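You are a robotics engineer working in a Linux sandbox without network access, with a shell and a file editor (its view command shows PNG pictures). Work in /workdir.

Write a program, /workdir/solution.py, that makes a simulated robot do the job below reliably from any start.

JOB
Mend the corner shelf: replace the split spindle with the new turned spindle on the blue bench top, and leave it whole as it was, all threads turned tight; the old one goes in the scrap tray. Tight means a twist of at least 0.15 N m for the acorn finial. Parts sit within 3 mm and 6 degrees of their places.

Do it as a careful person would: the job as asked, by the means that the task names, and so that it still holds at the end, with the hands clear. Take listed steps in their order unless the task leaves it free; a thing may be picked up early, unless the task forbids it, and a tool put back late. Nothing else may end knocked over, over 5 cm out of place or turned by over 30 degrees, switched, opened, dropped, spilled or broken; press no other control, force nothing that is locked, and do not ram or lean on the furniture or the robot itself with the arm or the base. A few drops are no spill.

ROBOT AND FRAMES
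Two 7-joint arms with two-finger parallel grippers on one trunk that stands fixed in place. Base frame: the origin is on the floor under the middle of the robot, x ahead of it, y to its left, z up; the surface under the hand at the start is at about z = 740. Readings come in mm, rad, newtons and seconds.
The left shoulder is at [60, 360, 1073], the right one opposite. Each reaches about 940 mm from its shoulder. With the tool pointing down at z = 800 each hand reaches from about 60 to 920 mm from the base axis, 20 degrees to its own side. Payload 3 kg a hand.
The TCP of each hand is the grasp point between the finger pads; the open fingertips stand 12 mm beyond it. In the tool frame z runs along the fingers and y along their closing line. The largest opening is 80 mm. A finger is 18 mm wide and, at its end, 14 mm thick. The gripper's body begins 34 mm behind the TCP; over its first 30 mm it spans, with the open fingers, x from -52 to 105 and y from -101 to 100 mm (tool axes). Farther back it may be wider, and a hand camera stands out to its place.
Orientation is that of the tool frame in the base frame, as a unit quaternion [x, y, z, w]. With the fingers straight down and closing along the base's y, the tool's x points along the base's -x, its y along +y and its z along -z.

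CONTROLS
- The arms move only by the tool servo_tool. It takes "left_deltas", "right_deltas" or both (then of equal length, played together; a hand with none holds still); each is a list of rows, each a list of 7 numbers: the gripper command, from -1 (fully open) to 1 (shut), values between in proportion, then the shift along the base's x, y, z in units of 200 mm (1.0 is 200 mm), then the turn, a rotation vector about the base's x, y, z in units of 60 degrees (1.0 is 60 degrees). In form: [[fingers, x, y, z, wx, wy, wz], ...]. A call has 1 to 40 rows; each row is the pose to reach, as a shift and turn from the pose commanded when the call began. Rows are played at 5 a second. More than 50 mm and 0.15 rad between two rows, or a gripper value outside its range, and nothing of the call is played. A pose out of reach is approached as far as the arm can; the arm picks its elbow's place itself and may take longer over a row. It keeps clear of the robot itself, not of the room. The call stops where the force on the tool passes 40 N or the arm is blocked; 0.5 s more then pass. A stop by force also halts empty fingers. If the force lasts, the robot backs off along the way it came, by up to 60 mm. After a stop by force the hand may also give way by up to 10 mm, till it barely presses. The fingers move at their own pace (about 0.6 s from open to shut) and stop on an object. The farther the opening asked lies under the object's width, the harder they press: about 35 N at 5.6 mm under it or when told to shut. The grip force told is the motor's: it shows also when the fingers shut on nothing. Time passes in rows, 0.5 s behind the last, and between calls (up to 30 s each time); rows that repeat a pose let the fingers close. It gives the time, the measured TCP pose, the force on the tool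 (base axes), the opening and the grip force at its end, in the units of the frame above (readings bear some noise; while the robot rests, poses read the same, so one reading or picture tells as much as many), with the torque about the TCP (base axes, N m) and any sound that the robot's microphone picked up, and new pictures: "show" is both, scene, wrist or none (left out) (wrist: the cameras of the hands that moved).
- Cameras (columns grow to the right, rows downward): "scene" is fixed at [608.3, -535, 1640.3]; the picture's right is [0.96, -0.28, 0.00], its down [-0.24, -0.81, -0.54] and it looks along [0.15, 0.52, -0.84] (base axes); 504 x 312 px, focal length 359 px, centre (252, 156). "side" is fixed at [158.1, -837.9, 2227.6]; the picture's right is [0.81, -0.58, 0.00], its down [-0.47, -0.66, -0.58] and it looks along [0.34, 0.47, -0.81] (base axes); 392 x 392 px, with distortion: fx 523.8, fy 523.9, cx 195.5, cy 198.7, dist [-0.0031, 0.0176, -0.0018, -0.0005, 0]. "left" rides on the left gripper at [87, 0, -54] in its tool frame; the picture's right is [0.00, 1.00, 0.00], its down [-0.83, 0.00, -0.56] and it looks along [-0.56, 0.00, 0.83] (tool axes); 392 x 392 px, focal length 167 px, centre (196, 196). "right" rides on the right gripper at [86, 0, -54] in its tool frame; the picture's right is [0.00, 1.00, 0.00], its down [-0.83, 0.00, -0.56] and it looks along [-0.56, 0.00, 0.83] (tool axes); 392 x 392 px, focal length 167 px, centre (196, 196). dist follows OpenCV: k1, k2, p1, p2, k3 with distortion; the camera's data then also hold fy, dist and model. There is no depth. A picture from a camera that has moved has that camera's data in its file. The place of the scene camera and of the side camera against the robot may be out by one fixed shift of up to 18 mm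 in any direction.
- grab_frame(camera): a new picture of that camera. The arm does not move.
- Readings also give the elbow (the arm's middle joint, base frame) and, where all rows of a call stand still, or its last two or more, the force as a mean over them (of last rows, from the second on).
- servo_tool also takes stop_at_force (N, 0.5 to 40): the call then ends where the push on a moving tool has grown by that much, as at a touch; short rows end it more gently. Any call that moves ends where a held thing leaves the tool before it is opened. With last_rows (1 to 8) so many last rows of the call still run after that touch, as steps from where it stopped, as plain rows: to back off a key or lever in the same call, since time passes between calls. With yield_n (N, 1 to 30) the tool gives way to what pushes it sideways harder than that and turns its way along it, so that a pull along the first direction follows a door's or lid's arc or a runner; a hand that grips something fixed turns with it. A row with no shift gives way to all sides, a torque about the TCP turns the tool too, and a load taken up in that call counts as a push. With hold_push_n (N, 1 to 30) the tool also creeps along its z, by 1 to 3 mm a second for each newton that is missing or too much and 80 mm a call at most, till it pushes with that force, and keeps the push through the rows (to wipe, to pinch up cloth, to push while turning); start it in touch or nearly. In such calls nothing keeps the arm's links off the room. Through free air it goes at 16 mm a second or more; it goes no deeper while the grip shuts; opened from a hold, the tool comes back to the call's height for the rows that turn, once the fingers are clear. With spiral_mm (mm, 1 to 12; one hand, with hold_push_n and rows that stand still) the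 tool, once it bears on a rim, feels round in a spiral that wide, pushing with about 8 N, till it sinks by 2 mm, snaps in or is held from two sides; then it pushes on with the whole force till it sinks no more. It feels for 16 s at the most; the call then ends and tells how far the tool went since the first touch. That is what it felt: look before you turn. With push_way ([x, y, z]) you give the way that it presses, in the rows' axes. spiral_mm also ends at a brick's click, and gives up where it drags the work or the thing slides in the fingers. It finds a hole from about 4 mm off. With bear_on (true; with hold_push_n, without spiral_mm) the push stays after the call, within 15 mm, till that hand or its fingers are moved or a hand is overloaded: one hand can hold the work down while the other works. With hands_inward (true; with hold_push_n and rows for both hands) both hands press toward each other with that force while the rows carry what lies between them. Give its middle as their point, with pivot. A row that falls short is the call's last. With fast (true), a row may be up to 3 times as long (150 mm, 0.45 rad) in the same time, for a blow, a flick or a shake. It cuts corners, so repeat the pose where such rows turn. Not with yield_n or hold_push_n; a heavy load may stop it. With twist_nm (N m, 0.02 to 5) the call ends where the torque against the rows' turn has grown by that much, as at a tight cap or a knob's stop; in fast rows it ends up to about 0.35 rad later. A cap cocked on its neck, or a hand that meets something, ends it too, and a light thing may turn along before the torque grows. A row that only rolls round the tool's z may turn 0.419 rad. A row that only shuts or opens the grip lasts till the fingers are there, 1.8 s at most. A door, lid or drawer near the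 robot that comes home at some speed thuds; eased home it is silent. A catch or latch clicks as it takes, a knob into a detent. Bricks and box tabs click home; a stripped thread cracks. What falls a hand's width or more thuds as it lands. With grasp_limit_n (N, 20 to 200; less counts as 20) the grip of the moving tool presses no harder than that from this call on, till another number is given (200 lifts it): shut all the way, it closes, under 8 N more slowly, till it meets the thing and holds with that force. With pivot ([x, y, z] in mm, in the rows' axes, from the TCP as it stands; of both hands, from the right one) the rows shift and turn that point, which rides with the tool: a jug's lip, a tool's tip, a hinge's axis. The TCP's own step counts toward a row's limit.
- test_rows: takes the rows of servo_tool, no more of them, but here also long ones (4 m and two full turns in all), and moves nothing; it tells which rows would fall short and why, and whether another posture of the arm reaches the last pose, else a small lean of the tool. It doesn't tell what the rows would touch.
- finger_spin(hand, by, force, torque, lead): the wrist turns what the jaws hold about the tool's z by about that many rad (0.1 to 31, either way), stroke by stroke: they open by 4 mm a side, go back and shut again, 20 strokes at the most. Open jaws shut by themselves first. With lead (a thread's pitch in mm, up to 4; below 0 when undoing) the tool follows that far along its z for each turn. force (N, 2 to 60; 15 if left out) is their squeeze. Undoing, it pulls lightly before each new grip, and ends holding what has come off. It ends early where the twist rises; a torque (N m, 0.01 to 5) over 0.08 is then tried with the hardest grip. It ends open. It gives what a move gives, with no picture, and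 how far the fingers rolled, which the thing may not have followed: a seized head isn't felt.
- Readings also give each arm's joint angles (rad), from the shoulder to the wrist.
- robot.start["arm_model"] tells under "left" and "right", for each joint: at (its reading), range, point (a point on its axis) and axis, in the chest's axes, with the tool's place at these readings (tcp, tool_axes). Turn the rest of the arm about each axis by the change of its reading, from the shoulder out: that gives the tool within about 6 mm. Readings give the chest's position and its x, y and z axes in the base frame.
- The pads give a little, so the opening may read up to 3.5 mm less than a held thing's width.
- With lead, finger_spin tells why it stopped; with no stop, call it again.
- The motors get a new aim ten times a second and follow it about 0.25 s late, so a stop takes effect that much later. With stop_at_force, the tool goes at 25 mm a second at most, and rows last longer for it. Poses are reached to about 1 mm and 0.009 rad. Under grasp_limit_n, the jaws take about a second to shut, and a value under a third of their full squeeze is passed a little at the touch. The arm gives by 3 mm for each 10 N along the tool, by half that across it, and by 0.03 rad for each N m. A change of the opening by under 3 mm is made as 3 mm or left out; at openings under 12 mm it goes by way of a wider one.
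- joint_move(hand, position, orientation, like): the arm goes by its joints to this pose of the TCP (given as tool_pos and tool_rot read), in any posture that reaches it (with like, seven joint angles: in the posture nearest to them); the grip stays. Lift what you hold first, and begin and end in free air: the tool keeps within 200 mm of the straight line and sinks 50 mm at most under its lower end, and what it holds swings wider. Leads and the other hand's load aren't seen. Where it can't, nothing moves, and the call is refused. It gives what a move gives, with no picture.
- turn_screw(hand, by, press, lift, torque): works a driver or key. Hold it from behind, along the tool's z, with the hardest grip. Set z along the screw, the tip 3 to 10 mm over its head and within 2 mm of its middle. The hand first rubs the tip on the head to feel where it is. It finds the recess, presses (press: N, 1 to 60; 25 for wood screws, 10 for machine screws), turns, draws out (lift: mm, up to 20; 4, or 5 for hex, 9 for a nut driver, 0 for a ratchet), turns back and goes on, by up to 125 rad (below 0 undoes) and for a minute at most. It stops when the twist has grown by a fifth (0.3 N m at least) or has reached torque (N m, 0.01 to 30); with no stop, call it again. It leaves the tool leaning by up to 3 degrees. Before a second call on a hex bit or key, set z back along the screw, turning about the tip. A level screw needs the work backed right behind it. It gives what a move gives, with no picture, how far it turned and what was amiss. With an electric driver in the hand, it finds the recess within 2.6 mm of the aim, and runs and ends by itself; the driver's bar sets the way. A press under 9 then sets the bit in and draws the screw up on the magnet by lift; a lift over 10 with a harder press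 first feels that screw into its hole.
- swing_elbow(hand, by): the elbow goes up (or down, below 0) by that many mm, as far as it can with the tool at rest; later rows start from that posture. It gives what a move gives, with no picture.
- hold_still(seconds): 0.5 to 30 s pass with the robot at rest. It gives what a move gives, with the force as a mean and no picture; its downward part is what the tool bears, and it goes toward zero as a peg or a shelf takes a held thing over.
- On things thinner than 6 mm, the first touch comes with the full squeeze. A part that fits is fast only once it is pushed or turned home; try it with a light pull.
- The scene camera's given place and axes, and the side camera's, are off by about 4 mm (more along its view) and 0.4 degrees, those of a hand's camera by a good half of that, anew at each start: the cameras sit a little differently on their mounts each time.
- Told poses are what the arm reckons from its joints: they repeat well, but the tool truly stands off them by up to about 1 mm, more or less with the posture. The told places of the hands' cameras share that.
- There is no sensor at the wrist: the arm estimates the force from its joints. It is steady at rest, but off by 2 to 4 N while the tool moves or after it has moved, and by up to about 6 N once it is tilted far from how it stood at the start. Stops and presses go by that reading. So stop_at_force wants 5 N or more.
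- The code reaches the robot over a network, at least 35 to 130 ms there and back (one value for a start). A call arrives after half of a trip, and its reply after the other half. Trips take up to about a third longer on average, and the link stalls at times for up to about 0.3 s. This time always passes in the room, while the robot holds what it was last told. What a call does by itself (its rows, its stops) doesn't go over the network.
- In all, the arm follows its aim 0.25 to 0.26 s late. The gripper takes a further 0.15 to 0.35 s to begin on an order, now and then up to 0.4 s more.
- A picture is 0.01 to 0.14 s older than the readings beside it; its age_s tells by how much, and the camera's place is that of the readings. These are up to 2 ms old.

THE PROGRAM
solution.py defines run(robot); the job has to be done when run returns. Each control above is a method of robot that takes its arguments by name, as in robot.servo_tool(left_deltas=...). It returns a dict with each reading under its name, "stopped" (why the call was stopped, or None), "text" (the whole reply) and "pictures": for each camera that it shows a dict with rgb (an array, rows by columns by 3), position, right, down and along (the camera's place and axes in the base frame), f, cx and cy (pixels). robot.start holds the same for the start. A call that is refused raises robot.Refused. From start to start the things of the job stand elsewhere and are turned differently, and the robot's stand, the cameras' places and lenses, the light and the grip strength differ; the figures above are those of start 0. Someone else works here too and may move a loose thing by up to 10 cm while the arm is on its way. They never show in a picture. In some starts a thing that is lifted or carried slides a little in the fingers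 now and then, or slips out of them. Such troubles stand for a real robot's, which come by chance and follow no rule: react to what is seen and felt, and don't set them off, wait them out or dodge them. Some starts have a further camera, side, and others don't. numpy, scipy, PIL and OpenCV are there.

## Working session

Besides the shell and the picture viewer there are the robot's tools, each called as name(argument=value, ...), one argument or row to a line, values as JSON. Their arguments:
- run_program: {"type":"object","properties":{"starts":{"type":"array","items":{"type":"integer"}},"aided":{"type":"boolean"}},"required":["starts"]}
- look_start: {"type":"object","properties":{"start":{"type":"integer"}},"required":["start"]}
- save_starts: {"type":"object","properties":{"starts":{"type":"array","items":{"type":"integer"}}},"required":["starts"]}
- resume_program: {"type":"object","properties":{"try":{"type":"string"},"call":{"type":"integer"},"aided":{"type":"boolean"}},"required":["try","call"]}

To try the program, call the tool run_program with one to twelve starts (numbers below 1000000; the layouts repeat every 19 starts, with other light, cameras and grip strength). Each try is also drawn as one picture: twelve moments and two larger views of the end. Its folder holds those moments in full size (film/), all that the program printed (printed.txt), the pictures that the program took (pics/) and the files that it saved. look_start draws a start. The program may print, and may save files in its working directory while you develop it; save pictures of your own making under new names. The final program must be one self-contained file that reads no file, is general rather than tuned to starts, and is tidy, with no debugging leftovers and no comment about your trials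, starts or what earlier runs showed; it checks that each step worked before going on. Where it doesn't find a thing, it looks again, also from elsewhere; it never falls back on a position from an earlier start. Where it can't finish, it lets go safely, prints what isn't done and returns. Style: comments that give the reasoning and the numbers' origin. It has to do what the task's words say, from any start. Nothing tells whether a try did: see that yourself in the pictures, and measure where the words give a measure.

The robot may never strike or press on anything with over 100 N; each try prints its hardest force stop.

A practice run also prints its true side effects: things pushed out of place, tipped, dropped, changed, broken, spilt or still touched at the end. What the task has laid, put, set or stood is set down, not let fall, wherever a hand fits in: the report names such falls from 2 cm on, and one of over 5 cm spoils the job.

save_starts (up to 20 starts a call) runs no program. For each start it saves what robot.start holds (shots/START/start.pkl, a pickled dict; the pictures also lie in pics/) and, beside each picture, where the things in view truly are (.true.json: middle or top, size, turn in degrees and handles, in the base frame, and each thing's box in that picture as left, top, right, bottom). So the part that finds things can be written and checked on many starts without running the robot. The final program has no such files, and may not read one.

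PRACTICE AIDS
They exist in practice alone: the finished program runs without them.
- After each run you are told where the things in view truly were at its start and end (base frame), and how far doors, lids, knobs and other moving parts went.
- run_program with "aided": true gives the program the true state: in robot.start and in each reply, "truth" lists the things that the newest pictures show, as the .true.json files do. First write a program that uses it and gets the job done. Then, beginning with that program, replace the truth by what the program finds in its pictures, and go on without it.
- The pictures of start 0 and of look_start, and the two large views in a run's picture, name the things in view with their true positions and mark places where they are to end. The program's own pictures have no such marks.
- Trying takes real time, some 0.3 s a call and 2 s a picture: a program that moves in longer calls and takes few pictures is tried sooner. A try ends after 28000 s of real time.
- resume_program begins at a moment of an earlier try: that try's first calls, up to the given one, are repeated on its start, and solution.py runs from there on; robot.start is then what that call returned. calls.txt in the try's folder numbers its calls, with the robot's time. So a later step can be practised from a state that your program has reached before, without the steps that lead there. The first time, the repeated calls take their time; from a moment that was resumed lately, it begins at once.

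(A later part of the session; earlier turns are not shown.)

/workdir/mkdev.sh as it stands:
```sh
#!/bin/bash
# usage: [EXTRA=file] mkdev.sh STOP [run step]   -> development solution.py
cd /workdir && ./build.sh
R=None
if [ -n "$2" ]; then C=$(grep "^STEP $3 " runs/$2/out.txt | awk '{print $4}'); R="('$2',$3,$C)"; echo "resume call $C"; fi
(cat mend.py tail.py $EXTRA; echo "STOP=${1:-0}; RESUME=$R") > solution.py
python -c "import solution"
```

```bash
cd /workdir && cat src/c_hand.py
```

```text
# -------------------------------------------------------------------- moving
ROLL_ROW = 0.415            # a row that only rolls may turn 0.419
STROKE = 5.39               # 13 such rows; the wrist's whole range is 5.72
PLAY = 22                   # how much wider than a thing the fingers open for it


def tool_pose(point, yaw, lean=0.0):
    """Fingers down, the camera looking along yaw; a lean above 0 lowers the camera's side."""
    return pose(*point, yaw, np.pi - lean)


class Hand:
    """One arm. Every move is asked for from the measured pose, so repeating it corrects it."""

    def __init__(self, robot, side):
        self.robot, self.side, self.reply = robot, side, robot.start
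        mirror = 1 if side == "right" else -1
        self.shoulder = np.array([60, -360 * mirror, 1073.0])
        self.mid_roll = 0.785 * mirror      # the yaw off the arm's direction with the wrist mid-range
        self.mount = np.zeros(6)
        self.opening = 80.0
        self.load = None

    def reading(self, name):
        return self.reply[f"{self.side}_{name}"]

    @property
    def pose(self):
        result = pose(*self.reading("tool_pos"))
        result[:3, :3] = Rotation.from_quat(self.reading("tool_rot")).as_matrix()
        return result

    def look(self):
        shot = self.robot.grab_frame(camera=self.side)["pictures"][self.side]
        return Picture(shot, self.pose, self.reading("grip_width"), self.mount)

    def polar(self, tool):
        """Distance, bearing, height, wrist roll and lean: paths straight in these stay within reach."""
        x, y, _ = tool[:3, 3] - self.shoulder
        bearing = np.arctan2(y, x)
        return np.array([np.hypot(x, y), bearing, tool[2, 3], wrapped(yaw_of(tool) - bearing - self.mid_roll),
                         np.arctan2(-tool[2, 0], -tool[2, 2])])

    def from_polar(self, distance, bearing, z, roll, lean):
        x, y = self.shoulder[:2] + distance * np.array([np.cos(bearing), np.sin(bearing)])
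        return tool_pose((x, y, z), bearing + self.mid_roll + roll, lean)

    def nearest(self, tool):
        """The nearest pose in easy reach, for looking."""
        far = np.sqrt(760 ** 2 - (tool[2, 3] + 210 - self.shoulder[2]) ** 2)
        return self.from_polar(*np.clip(self.polar(tool), [350, -2, 0, -2.6, -1], [far, 2, 2000, 2.6, 1]))

    def stretch(self, tool):
        """From shoulder to wrist, 719 mm at most. By the arm's model, the wrist is 207 mm behind the TCP, 88 mm off."""
        x, y, z = moved(inv(tool), self.shoulder)
        return np.hypot(np.hypot(x, y) - 88, z + 207)

    def within(self, tool, stretch):
        """The pose, drawn in towards the shoulder till it takes no more than that stretch."""
        for _ in range(3):
            tool = self.from_polar(*self.polar(tool) - [max(0, self.stretch(tool) - stretch), 0, 0, 0, 0])
        return tool

    def spare_reach(self, tool):
        """How far a pose is from the arm's limits; a hundredth of a radian of roll counts as 1 mm."""
        _, _, _, roll, lean = self.polar(tool)
        folded = np.hypot(*(moved(tool, (0, 0, -207)) - self.shoulder)[:2])
        return min(708 - self.stretch(tool), folded - 310, 100 * (2.8 - roll), 100 * (roll + 2.8 - 1.8 * max(lean, 0)))

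    def call(self, control, **arguments):
        self.reply = getattr(self.robot, control)(**arguments)
        if self.load and self.reading("grip_width") < 5:
            raise self.unload().lose("slipped out of the fingers")
        return self.reply["stopped"]

    def play(self, rows, **options):
        """Play rows of (opening, shift, turn); tells whether they were stopped."""
        deltas = [[1 - opening / 40, *(np.array(shift) / 200).tolist(), *(np.array(turn) / np.radians(60)).tolist()]
                  for opening, shift, turn in rows]
        self.opening = rows[-1][0]
        return self.call("servo_tool", **{f"{self.side}_deltas": deltas}, **options)

    def fingers(self, opening, squeeze=200):
        self.play([(opening, (0, 0, 0), (0, 0, 0))], grasp_limit_n=squeeze)

    def move(self, target, step):
        """Head for a pose, step mm to a row, for at most half a turn."""
        now = self.pose
        start, end = self.polar(now), self.polar(target)
        change = end - start
        length = np.linalg.norm(change[:3] * [1, max(start[0], end[0]), 1])
        count = int(max(length / step, (abs(change[1] + change[3]) + abs(change[4])) / 0.135)) + 1
        limit = max(700, self.stretch(now), self.stretch(target))
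        for count in itertools.count(count):
            path = [self.within(self.from_polar(*p), limit) for p in np.linspace(start, end, count + 1)[1:]] + [target]
            if max(map(gap, [now] + path, path)) < 48:
                break
        if self.play([(self.opening, (p - now)[:3, 3], Rotation.from_matrix((p @ inv(now))[:3, :3]).as_rotvec())
                      for p in path[:22]]):
            raise Failed(f"the {self.side} hand was stopped on its way to {np.round(target[:3, 3])}")

    def go(self, target, step=40.0):
        """Go to a pose through what should be free air."""
        for _ in range(6):
            if gap(self.pose, target) < 2.5 and twist(self.pose, target) < 0.03:
                return
            self.move(target, step)
        raise Failed(f"the {self.side} hand can't get to {np.round(target[:3, 3])}")

    def retire(self):
        """Go to rest by the joints, which unwinds them, and first ahead of the shoulder, so the elbow doesn't swing out."""
        for x, z in ((540, 1140), (370, 1200)):
            if self.call("joint_move", hand=self.side, position=[x, self.shoulder[1], z], orientation=[0, 1, 0, 0],
                         like=[0, -0.5, 0, 2.3, 0, 1.2, 0]):
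                raise Failed(f"the {self.side} arm can't get to its rest")

    def settle(self, target):
        """Close the last millimetre, which the joints' friction leaves."""
        for _ in range(3):
            if np.hypot(*(self.pose - target)[:2, 3]) > 0.3 or twist(self.pose, target) > 0.005:
                self.move(target, 5)

    def feel_down(self, z, step=5.0):
        """Sink to a height or till something is touched; gives the height reached.

        The force reading wanders by a few newtons, so a stop counts only if a second try gets no deeper.
        """
        for _ in range(4):
            before = self.pose[2, 3]
            count = min(39, int(abs(before - z) / step) + 1)
            rows = [(self.opening, (0, 0, dz), (0, 0, 0)) for dz in np.linspace(0, z - before, count + 1)[1:]]
            stopped = self.play(rows, stop_at_force=6)
            if not stopped or self.pose[2, 3] < z + 4 or before - self.pose[2, 3] < 1:
                break
        return self.pose[2, 3]

    def roll_to_end(self, way):
        """Wind the wrist back so that a whole stroke is free; way is 1 for anticlockwise from above."""
        by = self.reading("joint angles")[6] * np.sign(self.mid_roll) + self.mid_roll - way * STROKE / 2
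        turns = np.linspace(0, by, int(abs(by) / ROLL_ROW) + 2)[1:]
        self.play([(self.opening, (0, 0, 0), (0, 0, turn)) for turn in turns])

    def stroke(self, way, squeeze, keep=False):
        """Grip, turn by a stroke while following the 1 mm thread, and unless keep, let go and wind back."""
        rise = way * STROKE / (2 * np.pi)
        shares = np.linspace(0, 1, 14)
        rows = [(0, (0, 0, rise * s), (0, 0, way * STROKE * s)) for s in [*shares, 1]]
        if not keep:
            rows += [(36, (0, 0, rise), (0, 0, way * STROKE * s)) for s in shares[::-1]]
        if self.play(rows, grasp_limit_n=squeeze):
            raise Failed("a finial can't be turned")

    def grip(self, least, most):
        """Shut the fingers; tells whether they hold something that thick. The pads give by up to 3.5 mm."""
        opening = self.opening
        self.fingers(0)
        if least - 4 < self.reading("grip_width") < most + 2:
            return True
        self.fingers(max(opening, least + 10))
        return False

    def take(self, part):
        """Grip a part and count it as the load. The jaws square and centre it."""
        spine = inv(self.pose) @ part.pose @ part.spine
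        along, side, up = spine[:3, :3].T
        if isinstance(part, Rail):
            face, least = (side, 24) if abs(side[1]) > abs(up[1]) else (up, 18)
        else:
            face, least = unit([0, 1, 0] - along[1] * along), part.width
        # A fallen part may be caught askew, by a thin place or by its ends.
        if not (self.grip(least, least) if part.base else self.grip(9, 76)):
            raise part.lose("isn't between the fingers")
        pivot = pose(*spine[:3, 3] - (spine[:3, 3] @ along) * along)
        square = np.cross(face * np.sign(face[1]), (0, 1, 0)) * (self.reading("grip_width") < least + 2)
        square = unit(square) * np.arcsin(min(1, np.linalg.norm(square)))
        part.place = pivot @ nudge(np.r_[0, -pivot[1, 3], 0, square]) @ inv(pivot) @ spine @ inv(part.spine)
        self.load, part.base, part.fitted = part, self, False

    def unload(self):
        part, self.load = self.load, None
        part.base, part.place = None, part.pose
        return part

    def let_go(self):
        if self.load:
            self.unload()
        self.fingers(min(80, self.reading("grip_width") + PLAY))


def clearance(tool, opening, points):
    """The least distance between points and the hand, as boxes measured on the other hand's pictures of it."""
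    inner, outer = opening / 2, opening / 2 + 19
    boxes = np.array([[(-10, inner, -36), (10, outer, 12)], [(-10, -outer, -36), (10, -inner, 12)],     # fingers
                      [(-21, -102, -60), (21, 102, -36)], [(-32, -102, -150), (32, 102, -60)],          # palm
                      [(-54, -17, -100), (106, 17, -45)], [(-50, -50, -260), (50, 50, -100)]])          # camera, wrist
    local = moved(inv(tool), points)[:, None]
    return np.linalg.norm(np.maximum(0, np.maximum(boxes[:, 0] - local, local - boxes[:, 1])), axis=2).min(initial=100)
```

```bash
cd /workdir && sed -n 1,380p src/d_job.py
```

```text
# ------------------------------------------------------------------- the job
YAWS = np.radians(np.arange(0, 360, 10))
TIPPING = -0.82             # the lean at which the back of the hand all but touches the bench
STOOPING = 0.55             # the lean at which its camera does
LAYING = -0.61              # the lean at which its back clears the tray's rim
CELL = 5.0
XS, YS = np.arange(150, 1100, CELL), np.arange(-900, 600, CELL)
# Spots to look at that between them show all the bench in reach.
OUTLOOKS = list(np.array([(620, -150), (620, 200), (500, -480), (400, -150), (780, -400)]))


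def on_chart(cells, points):
    return map_coordinates(cells, [(points[..., 0] - XS[0]) / CELL, (points[..., 1] - YS[0]) / CELL], order=0, mode="nearest")


def largest_patch(cells):
    _, labels = cv2.connectedComponents(cells.astype(np.uint8), connectivity=4)
    return (labels == np.bincount(labels[cells > 0], minlength=1).argmax()).astype(np.uint8)


def outline_of(cells, gap):
    return spaced(cv2.convexHull(np.argwhere(cells))[:, 0] * CELL + [XS[0], YS[0]], gap)[0]


def low_hold(part, spine, along, yaw, lean):
    """A hold on a fallen part, with the fingers' lowest corner 2 mm over what it lies on."""
    _, width, height, rounding = part.core
    depth = rounding + width * abs(spine[2, 1]) + height * abs(spine[2, 2])
    return raised(tool_pose(moved(spine, (along, 0, 0)), yaw, lean), 12 * np.cos(lean) + 9 * abs(np.sin(lean)) + 2 - depth)


def holds(part, frame):
    """The holds to carry a part that stands at frame, or else to bring it a step nearer to standing.

    A lying part is taken by its neck with the hand leaning far back; leaning forward then stands it on
    its foot. A rail that was stood on end so is taken again from its top side and laid down the same way.
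    """
    spine = frame @ part.spine
    if not isinstance(part, Rail):
        if frame[2, 2] > 0.9:
            return [tool_pose(moved(frame, (0, 0, part.hold)), yaw) for yaw in YAWS]
    elif frame[2, 2] > 0.9:         # 6 mm off its middle, the camera sees a stud hole
        return [frame @ pose(yaw=yaw) @ tool_pose((-6, 0, part.hold), 0) for yaw in (0, np.pi)]
    elif spine[2, 0] > 0.9:
        return [spine @ low_hold(part, pose(), part.neck, 0, TIPPING)]
    return [low_hold(part, spine, part.neck, heading(spine[:, 0]), TIPPING)]


def makeshift_holds(part):
    """Any holds that get a part out of a tight spot."""
    spine = part.pose @ part.spine
    yaws = [heading(spine[:, 0]) + yaw for yaw in YAWS
            if abs(np.cos(yaw)) > 0.9 or abs(spine[2, 0]) > 0.7 or isinstance(part, Finial)]
    stations = np.linspace(-1, 1, part.neck // 4 | 1) * part.neck * 1.35
    grips = list(itertools.product(stations, yaws))
    if isinstance(part, Spindle):
        grips += [(0, heading(spine[:, 0]) + yaw) for yaw in (-np.pi / 2, np.pi / 2)]
    return [low_hold(part, spine, *grip, lean) for grip in grips for lean in (0, -0.4, 0.4, -0.75)]


def opening_for(part, tool):
    """A part that is taken by its ends needs the fingers wider apart."""
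    across = abs(tool[:3, 1] @ (part.pose @ part.spine)[:3, 0])
    return min(80, max(part.width + PLAY, (across > 0.5) * 2 * (part.core[0] * across + part.core[3] + 8)))


class Job:
    def __init__(self, robot):
        self.robot, self.hand, self.idle = robot, Hand(robot, "right"), Hand(robot, "left")
        self.shelf, self.block, self.tray = Thing("shelf", BOARD), Thing("block", BLOCK), Thing("tray", TRAY)
        self.spindles = [Spindle("spindle", SPINDLE, self.shelf, pose(*xy, BOARD_TOP - TENON)) for xy in SOCKETS]
        self.new, self.old = Spindle("new spindle", SPINDLE, self.block, BLOCK_HOLES[0]), None
        self.new.fitted = False
        self.rails = [Rail("lower rail", LOWER_RAIL, self.shelf, pose(SPAN / 2, 0, RAIL_SEAT)),
                      Rail("upper rail", UPPER_RAIL, self.shelf, pose(0, SPAN / 2, RAIL_SEAT, np.pi / 2))]
        self.finials = [Finial(f"{name} finial", FINIAL, self.shelf, pose(*xy, RAIL_TOP))
                        for name, xy in zip(("first", "corner", "third"), POSTS)]
        self.things = [self.shelf, self.block, self.tray, self.new] + self.spindles + self.rails + self.finials
        self.bare = np.full((len(XS), len(YS)), -1)     # 1 for bare bench, 0 for anything else, -1 where unseen
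        self.room = np.zeros(self.bare.shape)           # how far it is to anything but bare bench
        self.leaflet = self.rim = np.zeros((0, 3))
        self.blocked = []                               # poses that the hand couldn't get down to
        self.dragged = np.zeros(2)

    # ---- knowing where things are
    def scene(self, root):
        """The pieces of a thing and its parts, in its own frame, and all other pieces in the room's."""
        body = root.shape + [piece for t in self.things if t.base is root for piece in placed(t.shape, t.place)]
        others = [t for t in self.things if root not in (t, t.root)]
        held = pieces_of(t for t in others if t.base is self.hand)
        return body, pieces_of(t for t in others if t.base is not self.hand) + [(HIDDEN, points) for _, points in held]

    def obstacles(self, but=()):
        standing = pieces_of(t for t in self.things if t.base is not self.hand and t not in but)
        return np.vstack([points_of(standing), moved(self.shelf.pose, BOARD_FACE), self.leaflet, self.rim])

    def look_from(self, tool):
        """A picture from that pose, or from as near to it as the arm's reach and the leaflet allow."""
        tool = self.hand.nearest(tool)
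        sheet = cKDTree(self.leaflet[self.leaflet[:, 2] > tool[2, 3], :2])
        for _ in range(20):
            if sheet.query(tool[:2, 3])[0] < 125:
                tool = self.hand.nearest(pose(-10) @ tool)
        self.travel(self.aloft(tool))
        return self.hand.look()

    def look_down(self, spot, height, turn=0.0):
        """A picture with a spot of the bench in its middle; the camera sits 87 mm back and looks 29 degrees ahead."""
        yaw = heading(spot - self.hand.shoulder[:2]) + turn
        return self.look_from(pose(*spot, BENCH, yaw) @ tool_pose((87 - 0.55 * (height + 54), 0, height), 0))

    def seek(self, thing):
        """Look for the shelf, the block or the tray from high up: where it last was, then all over the bench."""
        body, others = self.scene(thing)
        spots = [] if thing.place is None else [middle(placed(body, thing.place))]
        for turn, spot in itertools.product((0, 0.8), spots + OUTLOOKS):
            for _ in range(2):          # a find at the picture's side is checked in the middle of another
                picture = self.look_down(spot, 400, turn)
                place, match = search(body, picture, spot, others)
                if match < 0.45:
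                    break
                aimed, spot = spot, middle(placed(body, place))
                if np.linalg.norm(spot - aimed) < 80:
                    thing.place = place
                    return picture
        raise Failed(f"the {thing.name} can't be found")

    def ground(self):
        """A function that gives the height under which no points can lie: the bench's, the board's or, past the rim, any."""
        heights = np.full(self.bare.shape, 1e4)
        for points, height in ((self.rim, BENCH), (moved(self.shelf.pose, BOARD_FACE), BENCH + BOARD_TOP)):
            cells = np.round((points[:, 1::-1] - [YS[0], XS[0]]) / CELL).astype(np.int32)
            cv2.fillConvexPoly(heights, cv2.convexHull(cells), height)
        return partial(on_chart, cv2.erode(heights, np.ones((3, 3), np.uint8)))

    def look_round(self, spot, height):
        """Pictures of a spot from four sides. What falls may shift other things, so those near it are placed afresh."""
        turns = np.radians([-90, 0, 90, 180])[::1 if self.hand.polar(self.hand.pose)[3] < 0 else -1]
        pictures = [self.look_down(spot, height, turn) for turn in turns]
        for thing in self.things:
            if not thing.base and not thing.lost and np.linalg.norm(middle(pieces_of([thing])) - spot) < 250:
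                body, others = self.scene(thing)
                place, match = fit(body, thing.pose, pictures, others)
                if match > 0.7:
                    thing.place = place
        for picture in pictures:
            self.chart(picture)
        return pictures

    def find(self, part):
        """Hunt for a part: closely round where it last was, then from high up, then all over the bench."""
        part.lose("is lost")
        self.hand.go(self.aloft(self.hand.pose), 25)
        self.hand.fingers(80)
        berths = [(self.shelf, part.seat)] + [(self.block, hole) for hole in BLOCK_HOLES if isinstance(part, Spindle)]
        last = (part.pose @ part.spine)[:2, 3]
        for spot, height in [(last, 150)] + [(spot, 330) for spot in [last] + OUTLOOKS]:
            place = part.pose
            for _ in range(3):
                place, match = hunt(part, self.look_round(spot, height), spot, height, self.scene(part)[1], self.ground(),
                                    [place] + [base.pose @ berth for base, berth in berths])
                if match < 0.45:
                    break
                aimed, spot = spot, (place @ part.spine)[:2, 3]
                if height == 150 and np.linalg.norm(spot - aimed) < 70:
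                    part.place, part.lost = place, False
                    for base, berth in berths:      # it may have dropped straight back in
                        off = inv(base.pose @ berth) @ place
                        if np.linalg.norm(off[:3, 3] * [1, 1, 0.3]) < 3 and off[2, 2] > 0.995:
                            part.base, part.place = base, berth if off[2, 3] < 2 else berth @ off
                    return
                height = 150
        raise Failed(f"the {part.name} can't be found")

    def chart(self, picture):
        """Note where the picture shows bare bench, and so where its rim, 35 mm high, runs.

        What known things cover counts as bare till it is seen: they are kept track of.
        """
        known = cv2.dilate(picture.draw(pieces_of(self.things)), np.ones((9, 9), np.uint8))
        covered = picture.from_above(known, XS, YS, BENCH) > 0
        bench = picture.from_above(cv2.medianBlur(picture.bench, 5), XS, YS, BENCH, unseen=-100)
        self.bare[covered & (self.bare < 0)] = 1
        self.bare = np.where(covered | (bench < 0), self.bare, bench > 0.5)
        top = largest_patch(self.bare > 0)      # the floor beyond the rim has the same colour
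        self.room = CELL * cv2.distanceTransform(top, cv2.DIST_L2, 5)
        self.rim = np.array([(x, y, BENCH + z) for x, y in outline_of(top, 10) for z in (15, 35)])

    def survey(self):
        self.idle.retire()
        pictures = [self.seek(thing) for thing in (self.shelf, self.tray, self.block)]
        pictures.append(self.look_down(np.array([440, -440]), 400))
        for picture in pictures:
            self.chart(picture)
        # The instruction leaflet stands behind the work, 270 mm high, and leans back by 20 degrees.
        paper = sum(p.from_above(p.paper * (p.draw(pieces_of(self.things)) == 0), XS, YS, BENCH) for p in pictures[:3])
        paper = cv2.morphologyEx((paper > 0.5).astype(np.uint8), cv2.MORPH_OPEN, np.ones((3, 3), np.uint8))
        if paper.any():
            self.leaflet = np.array([(x + 0.36 * z, y, BENCH + z)
                                     for x, y in outline_of(largest_patch(paper), 15) for z in range(0, 280, 20)])

    def calibrate(self):
        """Look at both rows from both sides, which also shows where the camera truly sits on the hand."""
        hand = self.hand
        views = [((SPAN / 2, 30, 152), -np.pi / 2), ((30, SPAN / 2, 152), np.pi),
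                 ((SPAN / 2, 10, 170), np.pi / 2), ((10, SPAN / 2, 170), 0)]
        views = sorted((self.shelf.pose @ tool_pose(*view) for view in views), key=lambda view: -hand.polar(view)[3])
        hand.go(self.aloft(hand.pose), 25)
        hand.fingers(80)
        pictures = [self.look_from(view) for view in views]
        body, others = self.scene(self.shelf)
        hand.mount[:] = 0
        place, match = fit(body, self.shelf.pose, pictures, others, calibrate=True)
        if match < 0.75:
            hand.mount[:] = 0
            self.seek(self.shelf)
            raise Failed("the views of the shelf don't agree")
        self.shelf.place = place
        return pictures

    def find_split(self):
        self.make_room()
        pictures = self.calibrate()
        above = pieces_of(self.rails + self.finials)
        marks = [max(blemish(picture, spindle.pose, above) or 0 for picture in pictures) for spindle in self.spindles]
        if max(marks) < 1.2 * sorted(marks)[-2]:
            raise Failed("no spindle stands out as split")
        self.old = self.spindles.pop(np.argmax(marks))
        self.old.name, self.new.seat = "split spindle", self.old.seat
        self.spindles.append(self.new)

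    def check_load(self, picture):
        """Measure how the load sits in the fingers: it may have slid."""
        hand, part = self.hand, self.hand.load
        others = self.scene(part)[1]
        x, _, z, _ = (part.place @ part.spine)[:, 0]
        axes = hand.pose @ pose(pitch=np.arctan2(x, z))     # z along the part, y from pad to pad
        rail = isinstance(part, Rail)
        freedom = np.array([2, 1, 2, 0.005, 0.05, 0] if rail else [0.3, 1, 2, 0, 0.015, 0])
        found, match = fit(part.shape, part.pose, [picture], others, freedom / 2, axes, reaches=(4, 4, 3, 2.5))
        if match < 0.8:
            for x, z in itertools.product((-4, 0, 4) if rail else [0], (-4, -2, 0, 2, 4)):
                start = axes @ pose(x, 0, z) @ inv(axes) @ part.pose
                other, better = fit(part.shape, start, [picture], others, freedom, axes)
                better -= 0.02 * gap(other @ part.spine, part.pose @ part.spine)    # a slide needs good evidence
                if better > match:
                    found, match = other, better
        if match > 0.6:
            part.place = inv(hand.pose) @ found

    # ---- getting about
    def aloft(self, tool):
        """The pose, raised till the fingertips, the camera and the load pass 12 mm over everything."""
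        low, load = [(0, 0, 12), (97, 0, -45)], self.hand.load
        if load:
            low = np.vstack([low, points_of(placed(load.shape, load.place))])
        tops = points_of(pieces_of(t for t in self.things if t is not load))[:, 2]
        return raised(tool, max(0, tops.max(initial=BENCH) + 12 - moved(tool, low)[:, 2].min()))

    def route(self, near, far):
        """The poses that a load passes between one near the shelf and one farther off, where it is turned.

        The way avoids the shelf's inner corner, which the hand can't reach into: small parts go
        round the outside of the gallery, rails along their own line.
        """
        def stop(spot):
            distance, bearing, _, _, _ = hand.polar(shelf @ pose(*spot))
            _, begun, z, roll, lean = hand.polar(near)
            return hand.from_polar(distance, bearing, max(z, far[2, 3]), np.clip(roll + begun - bearing, -2.7, 2.7), lean)

        def cost(spots):
            line = np.vstack([np.linspace(a, b, 40) for a, b in zip([first, *spots], [*spots, last])])
            inside = (line.min(1) > 5 - out) * (1 - ramp(np.linalg.norm(line, axis=1), 170, 220))
            return np.linalg.norm(np.diff(line, axis=0), axis=1) @ (1 + 20 * inside[1:]) + 30 * len(spots)
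        hand, shelf, out = self.hand, self.shelf.pose, 0 if isinstance(self.hand.load, Rail) else 20
        first, last = (moved(inv(shelf), tool[:3, 3])[:2] for tool in (near, far))
        spots = {(x, -out)[::way] for x in (-out, SPAN / 2, SPAN + 25) for way in (1, -1)} | {(185, 185)}
        spots = [s for s in sorted(spots) if hand.spare_reach(stop(s)) > 0 and clearance(stop(s), 30, self.leaflet) > 8]
        way = min((way for count in range(4) for way in itertools.permutations(spots, count)), key=cost)
        return [stop(spot) for spot in way] + [hand.within(stop(last), 690)] * bool(twist(near, far) > 0.5)

    def travel(self, target):
        """Go up, across and down."""
        hand = self.hand
        start, end = self.aloft(hand.pose), self.aloft(target)
        hand.go(start, 25)
        if hand.load and gap(start, end) > 30:
            centre = self.shelf.pose @ pose(60, 60)
            for stop in self.route(start, end) if gap(start, centre) < gap(end, centre) else self.route(end, start)[::-1]:
                hand.go(stop)
        hand.go(end)
        hand.go(target, 25)

    def merit(self, tool, opening, points):
        """Above 0 if the hand can come down to a pose; higher with room round it, reach to spare and a short way."""
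        hand = self.hand
        reach = hand.spare_reach(tool)
        if sum(gap(tool, other) < 15 and twist(tool, other) < 0.3 for other in self.blocked) > 1:
            return 0
        near = points[np.linalg.norm(points - tool[:3, 3], axis=1) < 220]
        room = reach > 0 and min(clearance(raised(tool, height), opening, near) for height in (0, 25, 50))
        roll = abs(hand.polar(tool)[3] - hand.polar(hand.pose)[3])
        way = twist(tool, hand.pose) / 2 + roll + min(np.hypot(*(tool - hand.pose)[:2, 3]), 10) / 20
        return (room > 0.4) * (20 + min(room, 10) + min(reach, 24) / 4 - way)

    def best(self, tools, opening=None, part=None):
        """The pose of most merit, with the fingers that far open, or as far as the part needs."""
        tools, points = [self.hand.from_polar(*self.hand.polar(tool)) for tool in tools], self.obstacles()   # jaws level
        merits = [self.merit(tool, opening or opening_for(part, tool), points) for tool in tools]
        if not any(merits):
            raise NoRoom("the hand has no room or reach for that")
        return tools[np.argmax(merits)]

    def approach(self, thing, plan, height):
        """Come to hover height over plan(), a pose that depends on where the thing is; gives that pose.

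        Someone may have moved the thing, so it is looked at from a safe height first, then from close by.
        """
        hand, least, seen = self.hand, 0.55 if thing is self.tray else 0.7, False
        for _ in range(8):
            hover = raised(plan(), height)
            if seen and np.hypot(*(hover - hand.pose)[:2, 3]) < 10 and twist(hover, hand.pose) < 0.2:
                hand.go(hover, 25)
            else:
                self.travel(self.aloft(hover))
            picture, root = hand.look(), thing.root
            body, others = self.scene(root)
            place, match = fit(body, root.pose, [picture], others)
            seen = match >= least
            if seen:
                root.place = place
            elif not isinstance(root, Part):
                self.seek(root)
                least = 0.45
                continue
            elif least > 0.45:
                self.find(root)
                least = 0.45
                continue
            seen = True         # wood on wood shows poorly in one picture, but the part has just been found
            if hand.load:
                self.check_load(picture)
            aim = plan()
            if gap(raised(aim, height), hand.pose) < 5 and twist(aim, hand.pose) < 0.05:
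                return aim
        raise Failed(f"the {thing.name} can't be made out")

    def straddle(self, thing, plan):
        """Bring the open fingers down round a thing."""
        hand = self.hand
        target = self.approach(thing, plan, 48)
        hand.fingers(opening_for(thing, target) if isinstance(thing, Part) else Rail.width + PLAY)
        hand.go(raised(target, 48))
        if hand.feel_down(target[2, 3]) > target[2, 3] + 4:
            self.blocked.append(target)
            raise Failed(f"the fingers met something on their way to the {thing.name}")
        hand.settle(target)

    # ---- taking and putting
    def pick(self, part):
        def plan():
            tools = holds(part, part.pose)
            if isinstance(part, Rail) and part.pose[2, 2] > 0.9:        # the same hold has to reach the shelf
                fittings = holds(part, self.shelf.pose @ part.seat)
                tools = [tool for tool, fitting in zip(tools, fittings) if self.hand.spare_reach(fitting) > 5]
            try:
                return self.best(tools, part=part)
            except NoRoom:
                return self.best(makeshift_holds(part), part=part)
        if part.lost:
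            self.find(part)
        try:
            plan()
        except NoRoom:
            self.unblock(part)
        if isinstance(part, Finial) and part.base is self.shelf:
            self.unscrew(part)
        else:
            self.straddle(part, plan)
        self.lift(part)
```

```bash
cd /workdir && sed -n 381,760p src/d_job.py
```

```text
    def unblock(self, part):
        """Make way to a fallen part: move as few other parts as will do, or else slide the shelf away from it."""
        def clear(tool, points):
            return self.merit(tool, opening_for(part, tool), points)
        loose = {t: points_of(pieces_of([t])) for t in self.things if isinstance(t, Part) and t is not part}
        fixed = self.obstacles(loose)
        ways = [[t for t in loose if not clear(tool, loose[t])] for tool in makeshift_holds(part) if clear(tool, fixed)]
        if ways:
            for blocker in min(ways, key=len):
                self.take_off(blocker)
        elif self.ground()((part.pose @ part.spine)[None, :3, 3]) == BENCH:
            self.make_room(points_of(pieces_of([part])))
        self.find(part)

    def lift(self, part):
        """Draw a part straight up, slowly while studs or a socket guide it, and see that the shelf stays behind."""
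        hand, shelf = self.hand, self.shelf
        place = inv(shelf.pose) @ part.pose
        hand.take(part)
        hand.go(raised(hand.pose, 12), 5)
        picture = hand.look()
        if gap(place, part.seat) < 10:
            body, others = self.scene(shelf)
            found, match = fit(body, raised(shelf.pose, 3), [picture], others, ANYHOW * [1, 1, 2, 0.2, 0.2, 0.2])
            if match > 0.5 and ((found - shelf.pose) @ place)[2, 3] > 7:
                hand.go(raised(hand.pose, -12), 3)
                hand.let_go()
                part.base, part.place = shelf, place
                raise Failed(f"the {part.name} still holds on to the shelf")
        self.check_load(picture)
        hand.go(raised(hand.pose, 20), 8)

    def resting_lean(self):
        """The lean at which to put the load down: upright if the hold allows, else on end or as it lay."""
        hand, part = self.hand, self.hand.load
        x, y, z, _ = part.place[:, 2]
        if abs(y) < 0.5 and z < -0.55:
            return min(np.arctan2(-x, -z), STOOPING)
        x, _, z, _ = (part.place @ part.spine)[:, 0]
        if isinstance(part, Rail) and z < -0.55:
            return np.arctan2(-x, -z)
        lean = hand.polar(hand.pose)[4]
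        ahead, _, up = tool_pose((0, 0, 0), 0, lean)[:3, :3] @ (x, 0, z)
        return np.clip(lean - ahead * up, TIPPING, STOOPING)

    def free_spots(self, lean):
        """Poses of the hand that put its load on bare bench, the best first."""
        hand, part, points = self.hand, self.hand.load, self.obstacles()
        frame = tool_pose((0, 0, 0), 0, lean) @ part.place
        held = points_of(placed(part.shape, frame))
        grid = np.array([spot for spot in itertools.product(XS[::5], YS[::5], YAWS[::3])
                         if 380 < np.hypot(*(hand.shoulder[:2] - spot[:2])) < 690])
        spots, ways = grid[:, :2], np.column_stack([np.cos(grid[:, 2]), np.sin(grid[:, 2])])
        feet = spots[:, None] + ways[:, None] * np.linspace(held[:, 0].min() + 7, held[:, 0].max() - 7, 12)[:, None]
        # Open fingers reach 45 mm out; the palm 107 mm, and it comes down to 46 mm over the bench.
        spare = np.min([on_chart(self.room, feet).min(1) - 45, cKDTree(points[:, :2]).query(feet)[0].min(1) - 60,
                        cKDTree(points[points[:, 2] > BENCH + 42, :2]).query(spots)[0] - 125], axis=0)
        # The way should be short, but what isn't upright yet may roll or topple, and wants more room.
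        cost = np.linalg.norm(spots - middle(pieces_of([self.shelf])), axis=1) - 20 * np.minimum(spare, 50) * (frame[2, 2] < 0.99)
        order = np.argsort(cost, kind="stable")
        return [tool_pose((x, y, BENCH - held[:, 2].min()), yaw, lean) for x, y, yaw in grid[order[spare[order] > 0]]]

    def park(self):
        """Put the load on a spot where it can be taken again, and that a last look shows to be bare."""
        hand, part, points = self.hand, self.hand.load, self.obstacles()

        def easy(tool):
            return hand.spare_reach(tool) > 50 and self.merit(tool, part.width + PLAY, points)
        for _ in range(4):
            lean = self.resting_lean()
            spots = (tool for tool in self.free_spots(lean) if easy(tool) and any(map(easy, holds(part, tool @ part.place))))
            target = self.best(itertools.islice(spots, 8), part.width + PLAY)
            self.travel(self.aloft(target))
            picture = hand.look()
            self.chart(picture)
            if any(np.allclose(target, spot) for spot in self.free_spots(lean)):
                self.check_load(picture)
                target = tool_pose(target[:3, 3], yaw_of(target), self.resting_lean())
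                return self.set_down(raised(target, BENCH - points_of(placed(part.shape, target @ part.place))[:, 2].min()))
        raise Failed(f"there is no free spot for the {part.name}")

    def set_down(self, target):
        """Lower the load till it touches, and let go."""
        hand, part = self.hand, self.hand.load
        hand.go(raised(target, 12), 20)
        if hand.feel_down(target[2, 3] - 1.5, 2) > target[2, 3] + 7:
            raise Failed(f"something is in the way of the {part.name}")
        hand.let_go()
        part.place = raised(part.place, BENCH - points_of(pieces_of([part]))[:, 2].min())

    def insert(self, base, seat, depth):
        """Lower a spindle into its socket, or a rail over its studs and tenons; these guide it for depth mm."""
        hand, part = self.hand, self.hand.load

        def plan():
            frame = base.pose @ seat
            frames = [frame] if isinstance(part, Rail) else [pose(*frame[:3, 3], yaw) for yaw in YAWS]
            return self.best([f @ inv(part.place) for f in frames], part.width + PLAY)
        for tries in range(4):
            target = self.approach(base, plan, depth + 8)
            hand.settle(raised(target, depth + 8))
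            entered = target[2, 3] + depth / 2
            if hand.feel_down(target[2, 3] - 2, 2.5) > entered and tries:
                hand.play([(0, (0, 0, 0), (0, 0, 0))] * 20, hold_push_n=8, spiral_mm=3)
            if hand.pose[2, 3] < entered:
                hand.let_go()
                part.base, part.place = base, seat
                return
            hand.go(raised(hand.pose, target[2, 3] + depth + 8 - hand.pose[2, 3]), 5)
        raise Failed(f"the {part.name} doesn't go home")

    def put_away(self):
        """A spindle stands only in a hole: one of the block's or, at a pinch, its own socket."""
        part = self.hand.load
        holes = [hole for hole in BLOCK_HOLES if all(t.place is not hole for t in self.things)]
        if isinstance(part, Spindle) and part.place[2, 2] < -0.55 and holes:
            self.insert(self.block, holes[0], TENON)
        elif isinstance(part, Spindle) and -0.98 < part.place[2, 2] < -0.55:
            self.insert(self.shelf, part.seat, TENON)
        elif part:
            self.park()

    def fetch(self, part):
        """Get a part into the hand, upright and in its usual hold. A fallen one is put down and taken anew till it is."""
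        for _ in range(6):
            if self.hand.load is part and part.place[2, 2] < -0.98 and abs(part.place[0, 3]) < 15:
                return
            self.put_away()
            self.pick(part)
        raise Failed(f"the {part.name} can't be stood up")

    # ---- moving the whole shelf
    def make_room(self, avoid=np.zeros((0, 3))):
        """Slide the shelf, as little as will do, if the hand can't work on it where it is, or it is near points to avoid."""
        def slack(shift):
            posts = moved(self.shelf.pose, [(*xy, 0) for xy in POSTS])[:, :2] + shift
            reaches = np.linalg.norm(posts - self.hand.shoulder[:2], axis=1)
            return min(765 - reaches.max(), reaches.min() - 335, sheet.query(posts)[0].min() - 118,
                       avoided.query(outline + shift)[0].min() - 25)
        # Turning a finial swings the camera round at 107 mm, 150 mm over the bench.
        sheet, avoided = cKDTree(self.leaflet[self.leaflet[:, 2] > BENCH + 130, :2]), cKDTree(avoid[:, :2])
        outline = moved(self.shelf.pose, BOARD[0][1])[:, :2]
        if slack(np.zeros(2)) >= 0:
            return
        self.put_away()
        others = cKDTree(np.vstack([points_of(self.scene(self.shelf)[1]), self.leaflet])[:, :2])
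        berth = min(20, others.query(outline)[0].min() - 1)
        for shift in sorted(itertools.product(range(-200, 201, 5), repeat=2), key=np.linalg.norm):
            if slack(shift) >= 10:
                swept = np.vstack([outline + share * np.array(shift) for share in np.linspace(0.2, 1, 5)])
                if others.query(swept)[0].min() >= berth and on_chart(self.room, swept).min() > 0:
                    return self.drag(np.array(shift, float))
        raise Failed("there is no place to slide the shelf to")

    def drag(self, shift):
        """Slide the shelf by a rail, held where the palm and the camera fit between the finials, or else by a post."""
        def plan():
            tools = [rail.pose @ pose(yaw=yaw) @ tool_pose((28, 0, rail.hold), 0)
                     for rail in self.rails if rail.base is self.shelf for yaw in (0, np.pi)]
            tools = tools or [self.shelf.pose @ tool_pose((*xy, RAIL_SEAT), yaw) for xy in POSTS for yaw in YAWS]
            return self.best([tool for tool in tools if hand.spare_reach(pose(*shift) @ tool) > 0], opening)
        hand, opening = self.hand, Rail.width + PLAY
        self.straddle(self.shelf, plan)
        if not hand.grip(22, Rail.width):
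            raise Failed("the shelf isn't between the fingers")
        hand.go(pose(*shift) @ hand.pose, 6)
        self.shelf.place = pose(*shift) @ self.shelf.place
        self.dragged += shift
        hand.fingers(opening)

    def slide_back(self):
        if self.dragged.any():
            self.drag(-self.dragged)

    # ---- taking apart
    def wound(self, frame, way):
        """The hold on a finial that stands at frame, with the wrist wound back for a stroke that way."""
        distance, bearing, z, _, _ = self.hand.polar(raised(frame, Finial.hold))
        return self.hand.from_polar(distance, bearing, z, -way * STROKE / 2, 0)

    def unscrew(self, finial):
        """Turn a finial up to its stud's tip, 1 mm to the turn; the thread lets go a turn before that."""
        hand = self.hand
        self.straddle(finial, lambda: self.wound(finial.pose, 1))
        hand.roll_to_end(1)
        if not hand.grip(finial.width, finial.width):
            raise finial.lose("isn't between the fingers")
        finial.fitted, rise = False, STROKE / (2 * np.pi)
        count = max(2, round((STUD_TOP - finial.place[2, 3]) / rise))
        for k in range(count):
            hand.stroke(1, 20 if k else 200, keep=k == count - 1)
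            finial.place = raised(finial.place, rise)

    def covering(self, part):
        """The parts that hold a part on the shelf, topmost first."""
        stack = self.finials + self.rails[::-1] + [part]
        return [t for t in stack[:stack.index(part)] if t.base is self.shelf and not isinstance(part, Finial)]

    def take_off(self, part):
        for part in self.covering(part) * (part.base is self.shelf) + [part]:
            self.make_room()
            self.fetch(part)
            self.put_away()

    def in_tray(self, picture):
        """Whether the picture shows wood on the tray's floor; a spindle covers 900 square mm."""
        floor = moved(self.tray.pose, [(x, y, 10) for x in range(-64, 65, 2) for y in range(-44, 45, 2)])
        return 4 * picture.read(picture.wood * ~picture.hidden, picture.project(floor)).sum() > 300

    def lay_in_tray(self):
        """The hand can't lean far in the tray, so the spindle's foot is set on its floor and the rest is laid over."""
        def plan():
            return self.best([pose(*self.tray.pose[:3, 3], yaw) @ tool_pose((x, 0, 33), 0, LAYING)
                              for yaw in YAWS for x in (16, 26)], Spindle.width + PLAY)
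        hand = self.hand
        end = self.approach(self.tray, plan, 100)
        length = self.old.place[2, 3]
        foot = pose(*end[:2, 3], BENCH + 6, yaw_of(end)) @ pose(-np.sqrt(length ** 2 - 27 ** 2))
        arc = [foot @ tool_pose((length * np.sin(a), 0, length * np.cos(a)), 0, LAYING)
               for a in np.linspace(-LAYING, np.arccos(27 / length), 8)]
        hand.go(raised(arc[0], 8), 20)
        now = hand.pose
        hand.play([(0, (p - now)[:3, 3], (0, 0, 0)) for p in arc], grasp_limit_n=20, stop_at_force=15)
        hand.let_go()
        hand.go(raised(hand.pose, 100), 25)
        if not self.in_tray(hand.look()):
            raise self.old.lose("doesn't show in the tray")

    def scrap(self):
        if not (self.old.lost and self.in_tray(self.look_down(self.tray.pose[:2, 3], 250))):
            self.make_room()
            self.fetch(self.old)
            self.lay_in_tray()
        self.things.remove(self.old)

    # ---- putting together
    def unfitted(self):
        return [part for part in self.spindles + self.rails + self.finials if not part.fitted]

    def put_on(self, part):
        for other in self.covering(part):
            self.take_off(other)
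        self.make_room()
        if not (isinstance(part, Finial) and part.base is self.shelf):
            self.fetch(part)
        if part is not self.unfitted()[0]:      # others had to come off to get at it
            return self.put_away()
        if isinstance(part, Spindle):
            self.insert(self.shelf, part.seat, TENON)
        elif isinstance(part, Rail):
            self.seat_rail(part)
        else:
            self.screw_on(part)
        part.fitted = True

    def seat_rail(self, rail):
        """Put a rail on, then press on it with the fingertips, whose height tells that it is home."""
        hand = self.hand
        self.insert(self.shelf, rail.seat, STUD_TOP - RAIL_SEAT)
        home = BENCH + RAIL_TOP + 12
        hand.go(raised(hand.pose, 26), 15)
        hand.fingers(0)
        if hand.feel_down(home - 3, 2) > home + 2.5:
            raise rail.lose("doesn't sit down on its posts")

    def screw_on(self, finial):
        def plan():
            seat = self.shelf.pose @ finial.seat
            tool = self.wound(seat, -1)
            return pose(*(seat - tool @ finial.place)[:3, 3]) @ tool
        hand = self.hand
        if finial.base is self.shelf:
            self.straddle(finial, lambda: self.wound(finial.pose, -1))
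        else:
            target = self.approach(self.shelf, plan, 22)
            hand.settle(raised(target, 22))
            hand.roll_to_end(-1)
            hand.feel_down(target[2, 3] + STUD_TOP - RAIL_TOP - 1.5, 2)
            hand.unload()
            finial.base, finial.place = self.shelf, finial.seat
            # Six quick strokes stay half a turn short of the seat; the rest is felt for.
            for _ in range(6):
                hand.stroke(-1, 20)
        self.tighten(finial)
        finial.place = finial.seat
        self.check_seated(finial)

    def tighten(self, finial):
        """Turn till the wrist feels 0.2 N m. That reading is rough, so a nip follows, which adds 0.08 N m.

        The nip is kept short: pads that slip roll the finial, and the shelf with it, out of the fingers.
        """
        hand = self.hand
        if not hand.grip(finial.width, finial.width):
            raise finial.lose("isn't on its stud")
        spins = (hand.call("finger_spin", hand=hand.side, by=12, force=15, torque=0.2, lead=1) for _ in range(4))
        tight = "twist" in next(filter(None, spins), "")
        if tight:
            hand.fingers(0, 28)
            hand.play([(0, (0, 0, 0), (0, 0, -turn)) for turn in (0.05, 0.1, 0.15)])
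        hand.fingers(finial.width + PLAY)
        if not tight:
            raise Failed(f"the {finial.name} doesn't get tight")

    def check_seated(self, finial):
        """A finial that is tight well over its rail has jammed, and comes off again."""
        picture, others = self.hand.look(), self.scene(finial)[1]
        freedom = np.array([0.5, 0.5, 3, 0, 0, 0])
        found, match = max((fit(finial.shape, raised(finial.pose, height), [picture], others, freedom) for height in (0, 5)),
                           key=lambda find: find[1])
        height = (found - finial.pose)[2, 3]
        if match > 0.7 and height > 3:
            finial.place = raised(finial.seat, height)
            self.pick(finial)
            raise Failed(f"the {finial.name} jammed {height:.0f} mm over its seat")

    def inspect(self):
        """See that every part is in its place."""
        pictures = self.calibrate()
        for part in self.spindles + self.rails + self.finials:
            if fit(part.shape, part.pose, pictures, self.scene(part)[1], ON_BENCH / 8, reaches=(3, 2.5))[1] < 0.4:
                print(part.lose("is missing from the shelf"))

    def steps(self):
        yield "find the shelf, the new spindle and the tray", self.survey
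        yield "tell which spindle is split", self.find_split
        while parts := self.covering(self.old):
            yield f"take off the {parts[0].name}", partial(self.take_off, parts[0])
        yield "put the split spindle in the tray", self.scrap
        for _ in range(20):
            if parts := self.unfitted():
                yield f"fit the {parts[0].name}", partial(self.put_on, parts[0])
                if not self.unfitted():
                    yield "look the shelf over", self.inspect
        yield "leave the shelf where it stood", self.slide_back

    def attempt(self, what, step):
        """Each step starts from how things stand, so it can simply be tried again."""
        for _ in range(6):
            try:
                if not self.hand.load and not self.hand.opening:
                    self.hand.let_go()
                if abs(self.hand.reading("joint angles")[2]) > 1.2:     # the first and third joints have wound up
                    self.retire()
                step()
                return True
            except (Failed, self.robot.Refused) as trouble:
                print(f"Trying to {what}: {trouble}")
        return False

    def retire(self):
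        self.travel(tool_pose((540, -360, 1140), 0))
        self.hand.retire()


def run(robot):
    job = Job(robot)
    failed = next((what for what, step in job.steps() if not job.attempt(what, step)), None)
    job.attempt("put down what the hand holds", job.put_away)
    job.attempt("clear the hand away", job.retire)
    undone = dict.fromkeys([failed] * bool(failed) + [f"fit the {part.name}" for part in job.unfitted()])
    print("Not done: " + "; ".join(undone) if undone else "The shelf is mended.")
```

```bash
cd /workdir && ./mkdev.sh 0 && cat seg.sh && cat stress.py
```

```text
#!/bin/bash
# seg.sh run from to  : log lines between call numbers
awk -v a=$2 -v b=$3 '/^   \.[0-9]/{n=substr($1,2)+0} n>=a&&n<=b' runs/$1/out.txt | sed "s/stopped in row \([0-9]*\) (right hand): the force on the tool/STOP \1/; s/changed by as much.*/touch/; s/'grasp_limit_n'/g/; s/'stop_at_force'/saf/; s/array//; s/  */ /g; s/(the readings.*//" | cut -c1-${4:-190}


# ---- forced drops (development only)
import os, zlib
_play, _lift = Hand.play, Job.lift
ARM = dict(dist=None, done=set(), rng=None)
WHICH = range(3, 15)
SEED = 0
def lift(self, part):
    if ARM['rng'] is None: ARM['rng'] = np.random.default_rng(zlib.crc32(str(self.shelf.pose.round()).encode()) + SEED)
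    if K in WHICH and K not in ARM['done']:
        ARM['done'].add(K)
        ARM['dist'] = ARM['rng'].uniform(25, 130) if K <= 8 else ARM['rng'].uniform(30, 380)
        log('ARMED', K, ARM['dist'])
    else: ARM['dist'] = None
    _lift(self, part)
Job.lift = lift
def play(self, rows, **options):
    if self.load and ARM['dist'] is not None and not options:
        d = np.cumsum(np.linalg.norm(np.diff([np.zeros(3)] + [np.array(r[1], float) for r in rows], axis=0), axis=1))
        if d[-1] > ARM['dist']:
            k = int(np.searchsorted(d, ARM['dist'])); ARM['dist'] = None
            w = self.reading('grip_width') + 8
            _play(self, rows[:k + 1] + [(w, *r[1:]) for r in (rows[k:] + [rows[-1]] * 3)[:1]] * 4)
            log('FORCED DROP', self.load.name, self.pose[:3, 3])
            self.fingers(0)
            return None
        ARM['dist'] -= d[-1]
    return _play(self, rows, **options)
Hand.play = play
```

run_program(
  starts=[0,3],
  aided=true,
)

```text
start 0: the program ran to its end; ended at 1282 s after 613 calls; force stops 0; side effects: none; picture: runs/026_start0/film.png
truly, at the start (base frame, mm): galleried corner shelf middle [727.0, -126.0, 793.0], turned 96.0 degrees; turned spindle middle [833.0, -167.0, 790.0], turned 96.0 degrees; turned spindle middle [715.0, -360.0, 789.0], turned -90.0 degrees; turned spindle middle [823.0, -69.0, 790.0], turned 96.0 degrees; turned spindle middle [790.0, -221.0, 790.0], turned 96.0 degrees; turned spindle middle [741.0, -226.0, 790.0], turned 96.0 degrees; turned spindle middle [692.0, -231.0, 790.0], turned 96.0 degrees; lower gallery rail middle [828.0, -116.0, 829.0], turned 96.0 degrees; upper gallery rail middle [739.0, -226.0, 829.0], turned -174.0 degrees; acorn finial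 middle [839.0, -216.0, 857.0], turned 96.0 degrees; acorn finial middle [818.0, -20.0, 857.0], turned 96.0 degrees; acorn finial middle [643.0, -237.0, 857.0], turned 96.0 degrees; split spindle middle [828.0, -118.0, 790.0], turned 96.0 degrees; scrap tray top [715.0, 230.0, 744.0], turned -90.0 degrees; scrap tray middle [715.0, 230.0, 757.0], turned -90.0 degrees
truly, at the end (base frame, mm): galleried corner shelf middle [658.0, -157.0, 793.0], turned 96.0 degrees; turned spindle middle [764.0, -198.0, 790.0], turned 96.0 degrees; turned spindle middle [759.0, -149.0, 790.0], turned -46.0 degrees; turned spindle middle [754.0, -100.0, 790.0], turned 96.0 degrees; turned spindle middle [720.0, -252.0, 790.0], turned 96.0 degrees; turned spindle middle [671.0, -257.0, 790.0], turned 96.0 degrees; turned spindle middle [622.0, -263.0, 790.0], turned 95.0 degrees; lower gallery rail middle [759.0, -147.0, 829.0], turned 96.0 degrees; upper gallery rail middle [669.0, -257.0, 829.0], turned -174.0 degrees; acorn finial middle [769.0, -247.0, 857.0], turned 141.0 degrees; acorn finial middle [805.0, -45.0, 753.0], turned -174.0 degrees; acorn finial middle [573.0, -267.0, 857.0], turned 79.0 degrees; split spindle middle [710.0, 226.0, 752.0], turned 120.0 degrees; scrap tray top [715.0, 230.0, 744.0], turned -90.0 degrees
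Trying to fit the new spindle: the new spindle slipped out of the fingers
Trying to fit the upper rail: the upper rail doesn't sit down on its posts
Trying to fit the third finial: the third finial isn't on its stud
Trying to fit the third finial: the third finial isn't on its stud
Trying to fit the third finial: the hand has no room or reach for that
Trying to fit the third finial: the hand has no room or reach for that
Trying to fit the third finial: the hand has no room or reach for that
Trying to fit the third finial: the hand has no room or reach for that
Not done: fit the third finial

start 3: the program ran to its end; ended at 885 s after 394 calls; force stops 0; side effects: none; picture: runs/026_start3/film.png
truly, at the start (base frame, mm): galleried corner shelf middle [466.0, 11.0, 793.0], turned 163.0 degrees; turned spindle middle [546.0, 92.0, 790.0], turned 163.0 degrees; turned spindle middle [615.0, -260.0, 789.0], turned -90.0 degrees; turned spindle middle [452.0, 121.0, 790.0], turned 163.0 degrees; turned spindle middle [578.0, 31.0, 790.0], turned 163.0 degrees; turned spindle middle [564.0, -16.0, 790.0], turned 163.0 degrees; turned spindle middle [549.0, -64.0, 790.0], turned 163.0 degrees; lower gallery rail middle [497.0, 107.0, 829.0], turned 163.0 degrees; upper gallery rail middle [563.0, -18.0, 829.0], turned -107.0 degrees; acorn finial middle [593.0, 78.0, 857.0], turned 163.0 degrees; acorn finial middle [405.0, 136.0, 857.0], turned 163.0 degrees; acorn finial middle [535.0, -111.0, 857.0], turned 163.0 degrees; split spindle middle [499.0, 107.0, 790.0], turned 163.0 degrees; scrap tray top [615.0, 330.0, 744.0], turned -90.0 degrees; scrap tray middle [615.0, 330.0, 757.0], turned -90.0 degrees
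truly, at the end (base frame, mm): galleried corner shelf middle [468.0, 6.0, 793.0], turned 163.0 degrees; turned spindle middle [547.0, 87.0, 790.0], turned 163.0 degrees; turned spindle middle [500.0, 102.0, 790.0], turned -69.0 degrees; turned spindle middle [453.0, 116.0, 790.0], turned 163.0 degrees; turned spindle middle [579.0, 26.0, 790.0], turned 163.0 degrees; turned spindle middle [565.0, -21.0, 790.0], turned 163.0 degrees; turned spindle middle [551.0, -69.0, 790.0], turned 163.0 degrees; lower gallery rail middle [498.0, 102.0, 829.0], turned 163.0 degrees; upper gallery rail middle [565.0, -23.0, 829.0], turned -107.0 degrees; acorn finial middle [594.0, 73.0, 857.0], turned 179.0 degrees; acorn finial middle [406.0, 131.0, 857.0], turned -44.0 degrees; acorn finial middle [536.0, -115.0, 857.0], turned -115.0 degrees; split spindle middle [611.0, 315.0, 752.0], turned -20.0 degrees; scrap tray top [616.0, 330.0, 744.0], turned -90.0 degrees
The shelf is mended.
```

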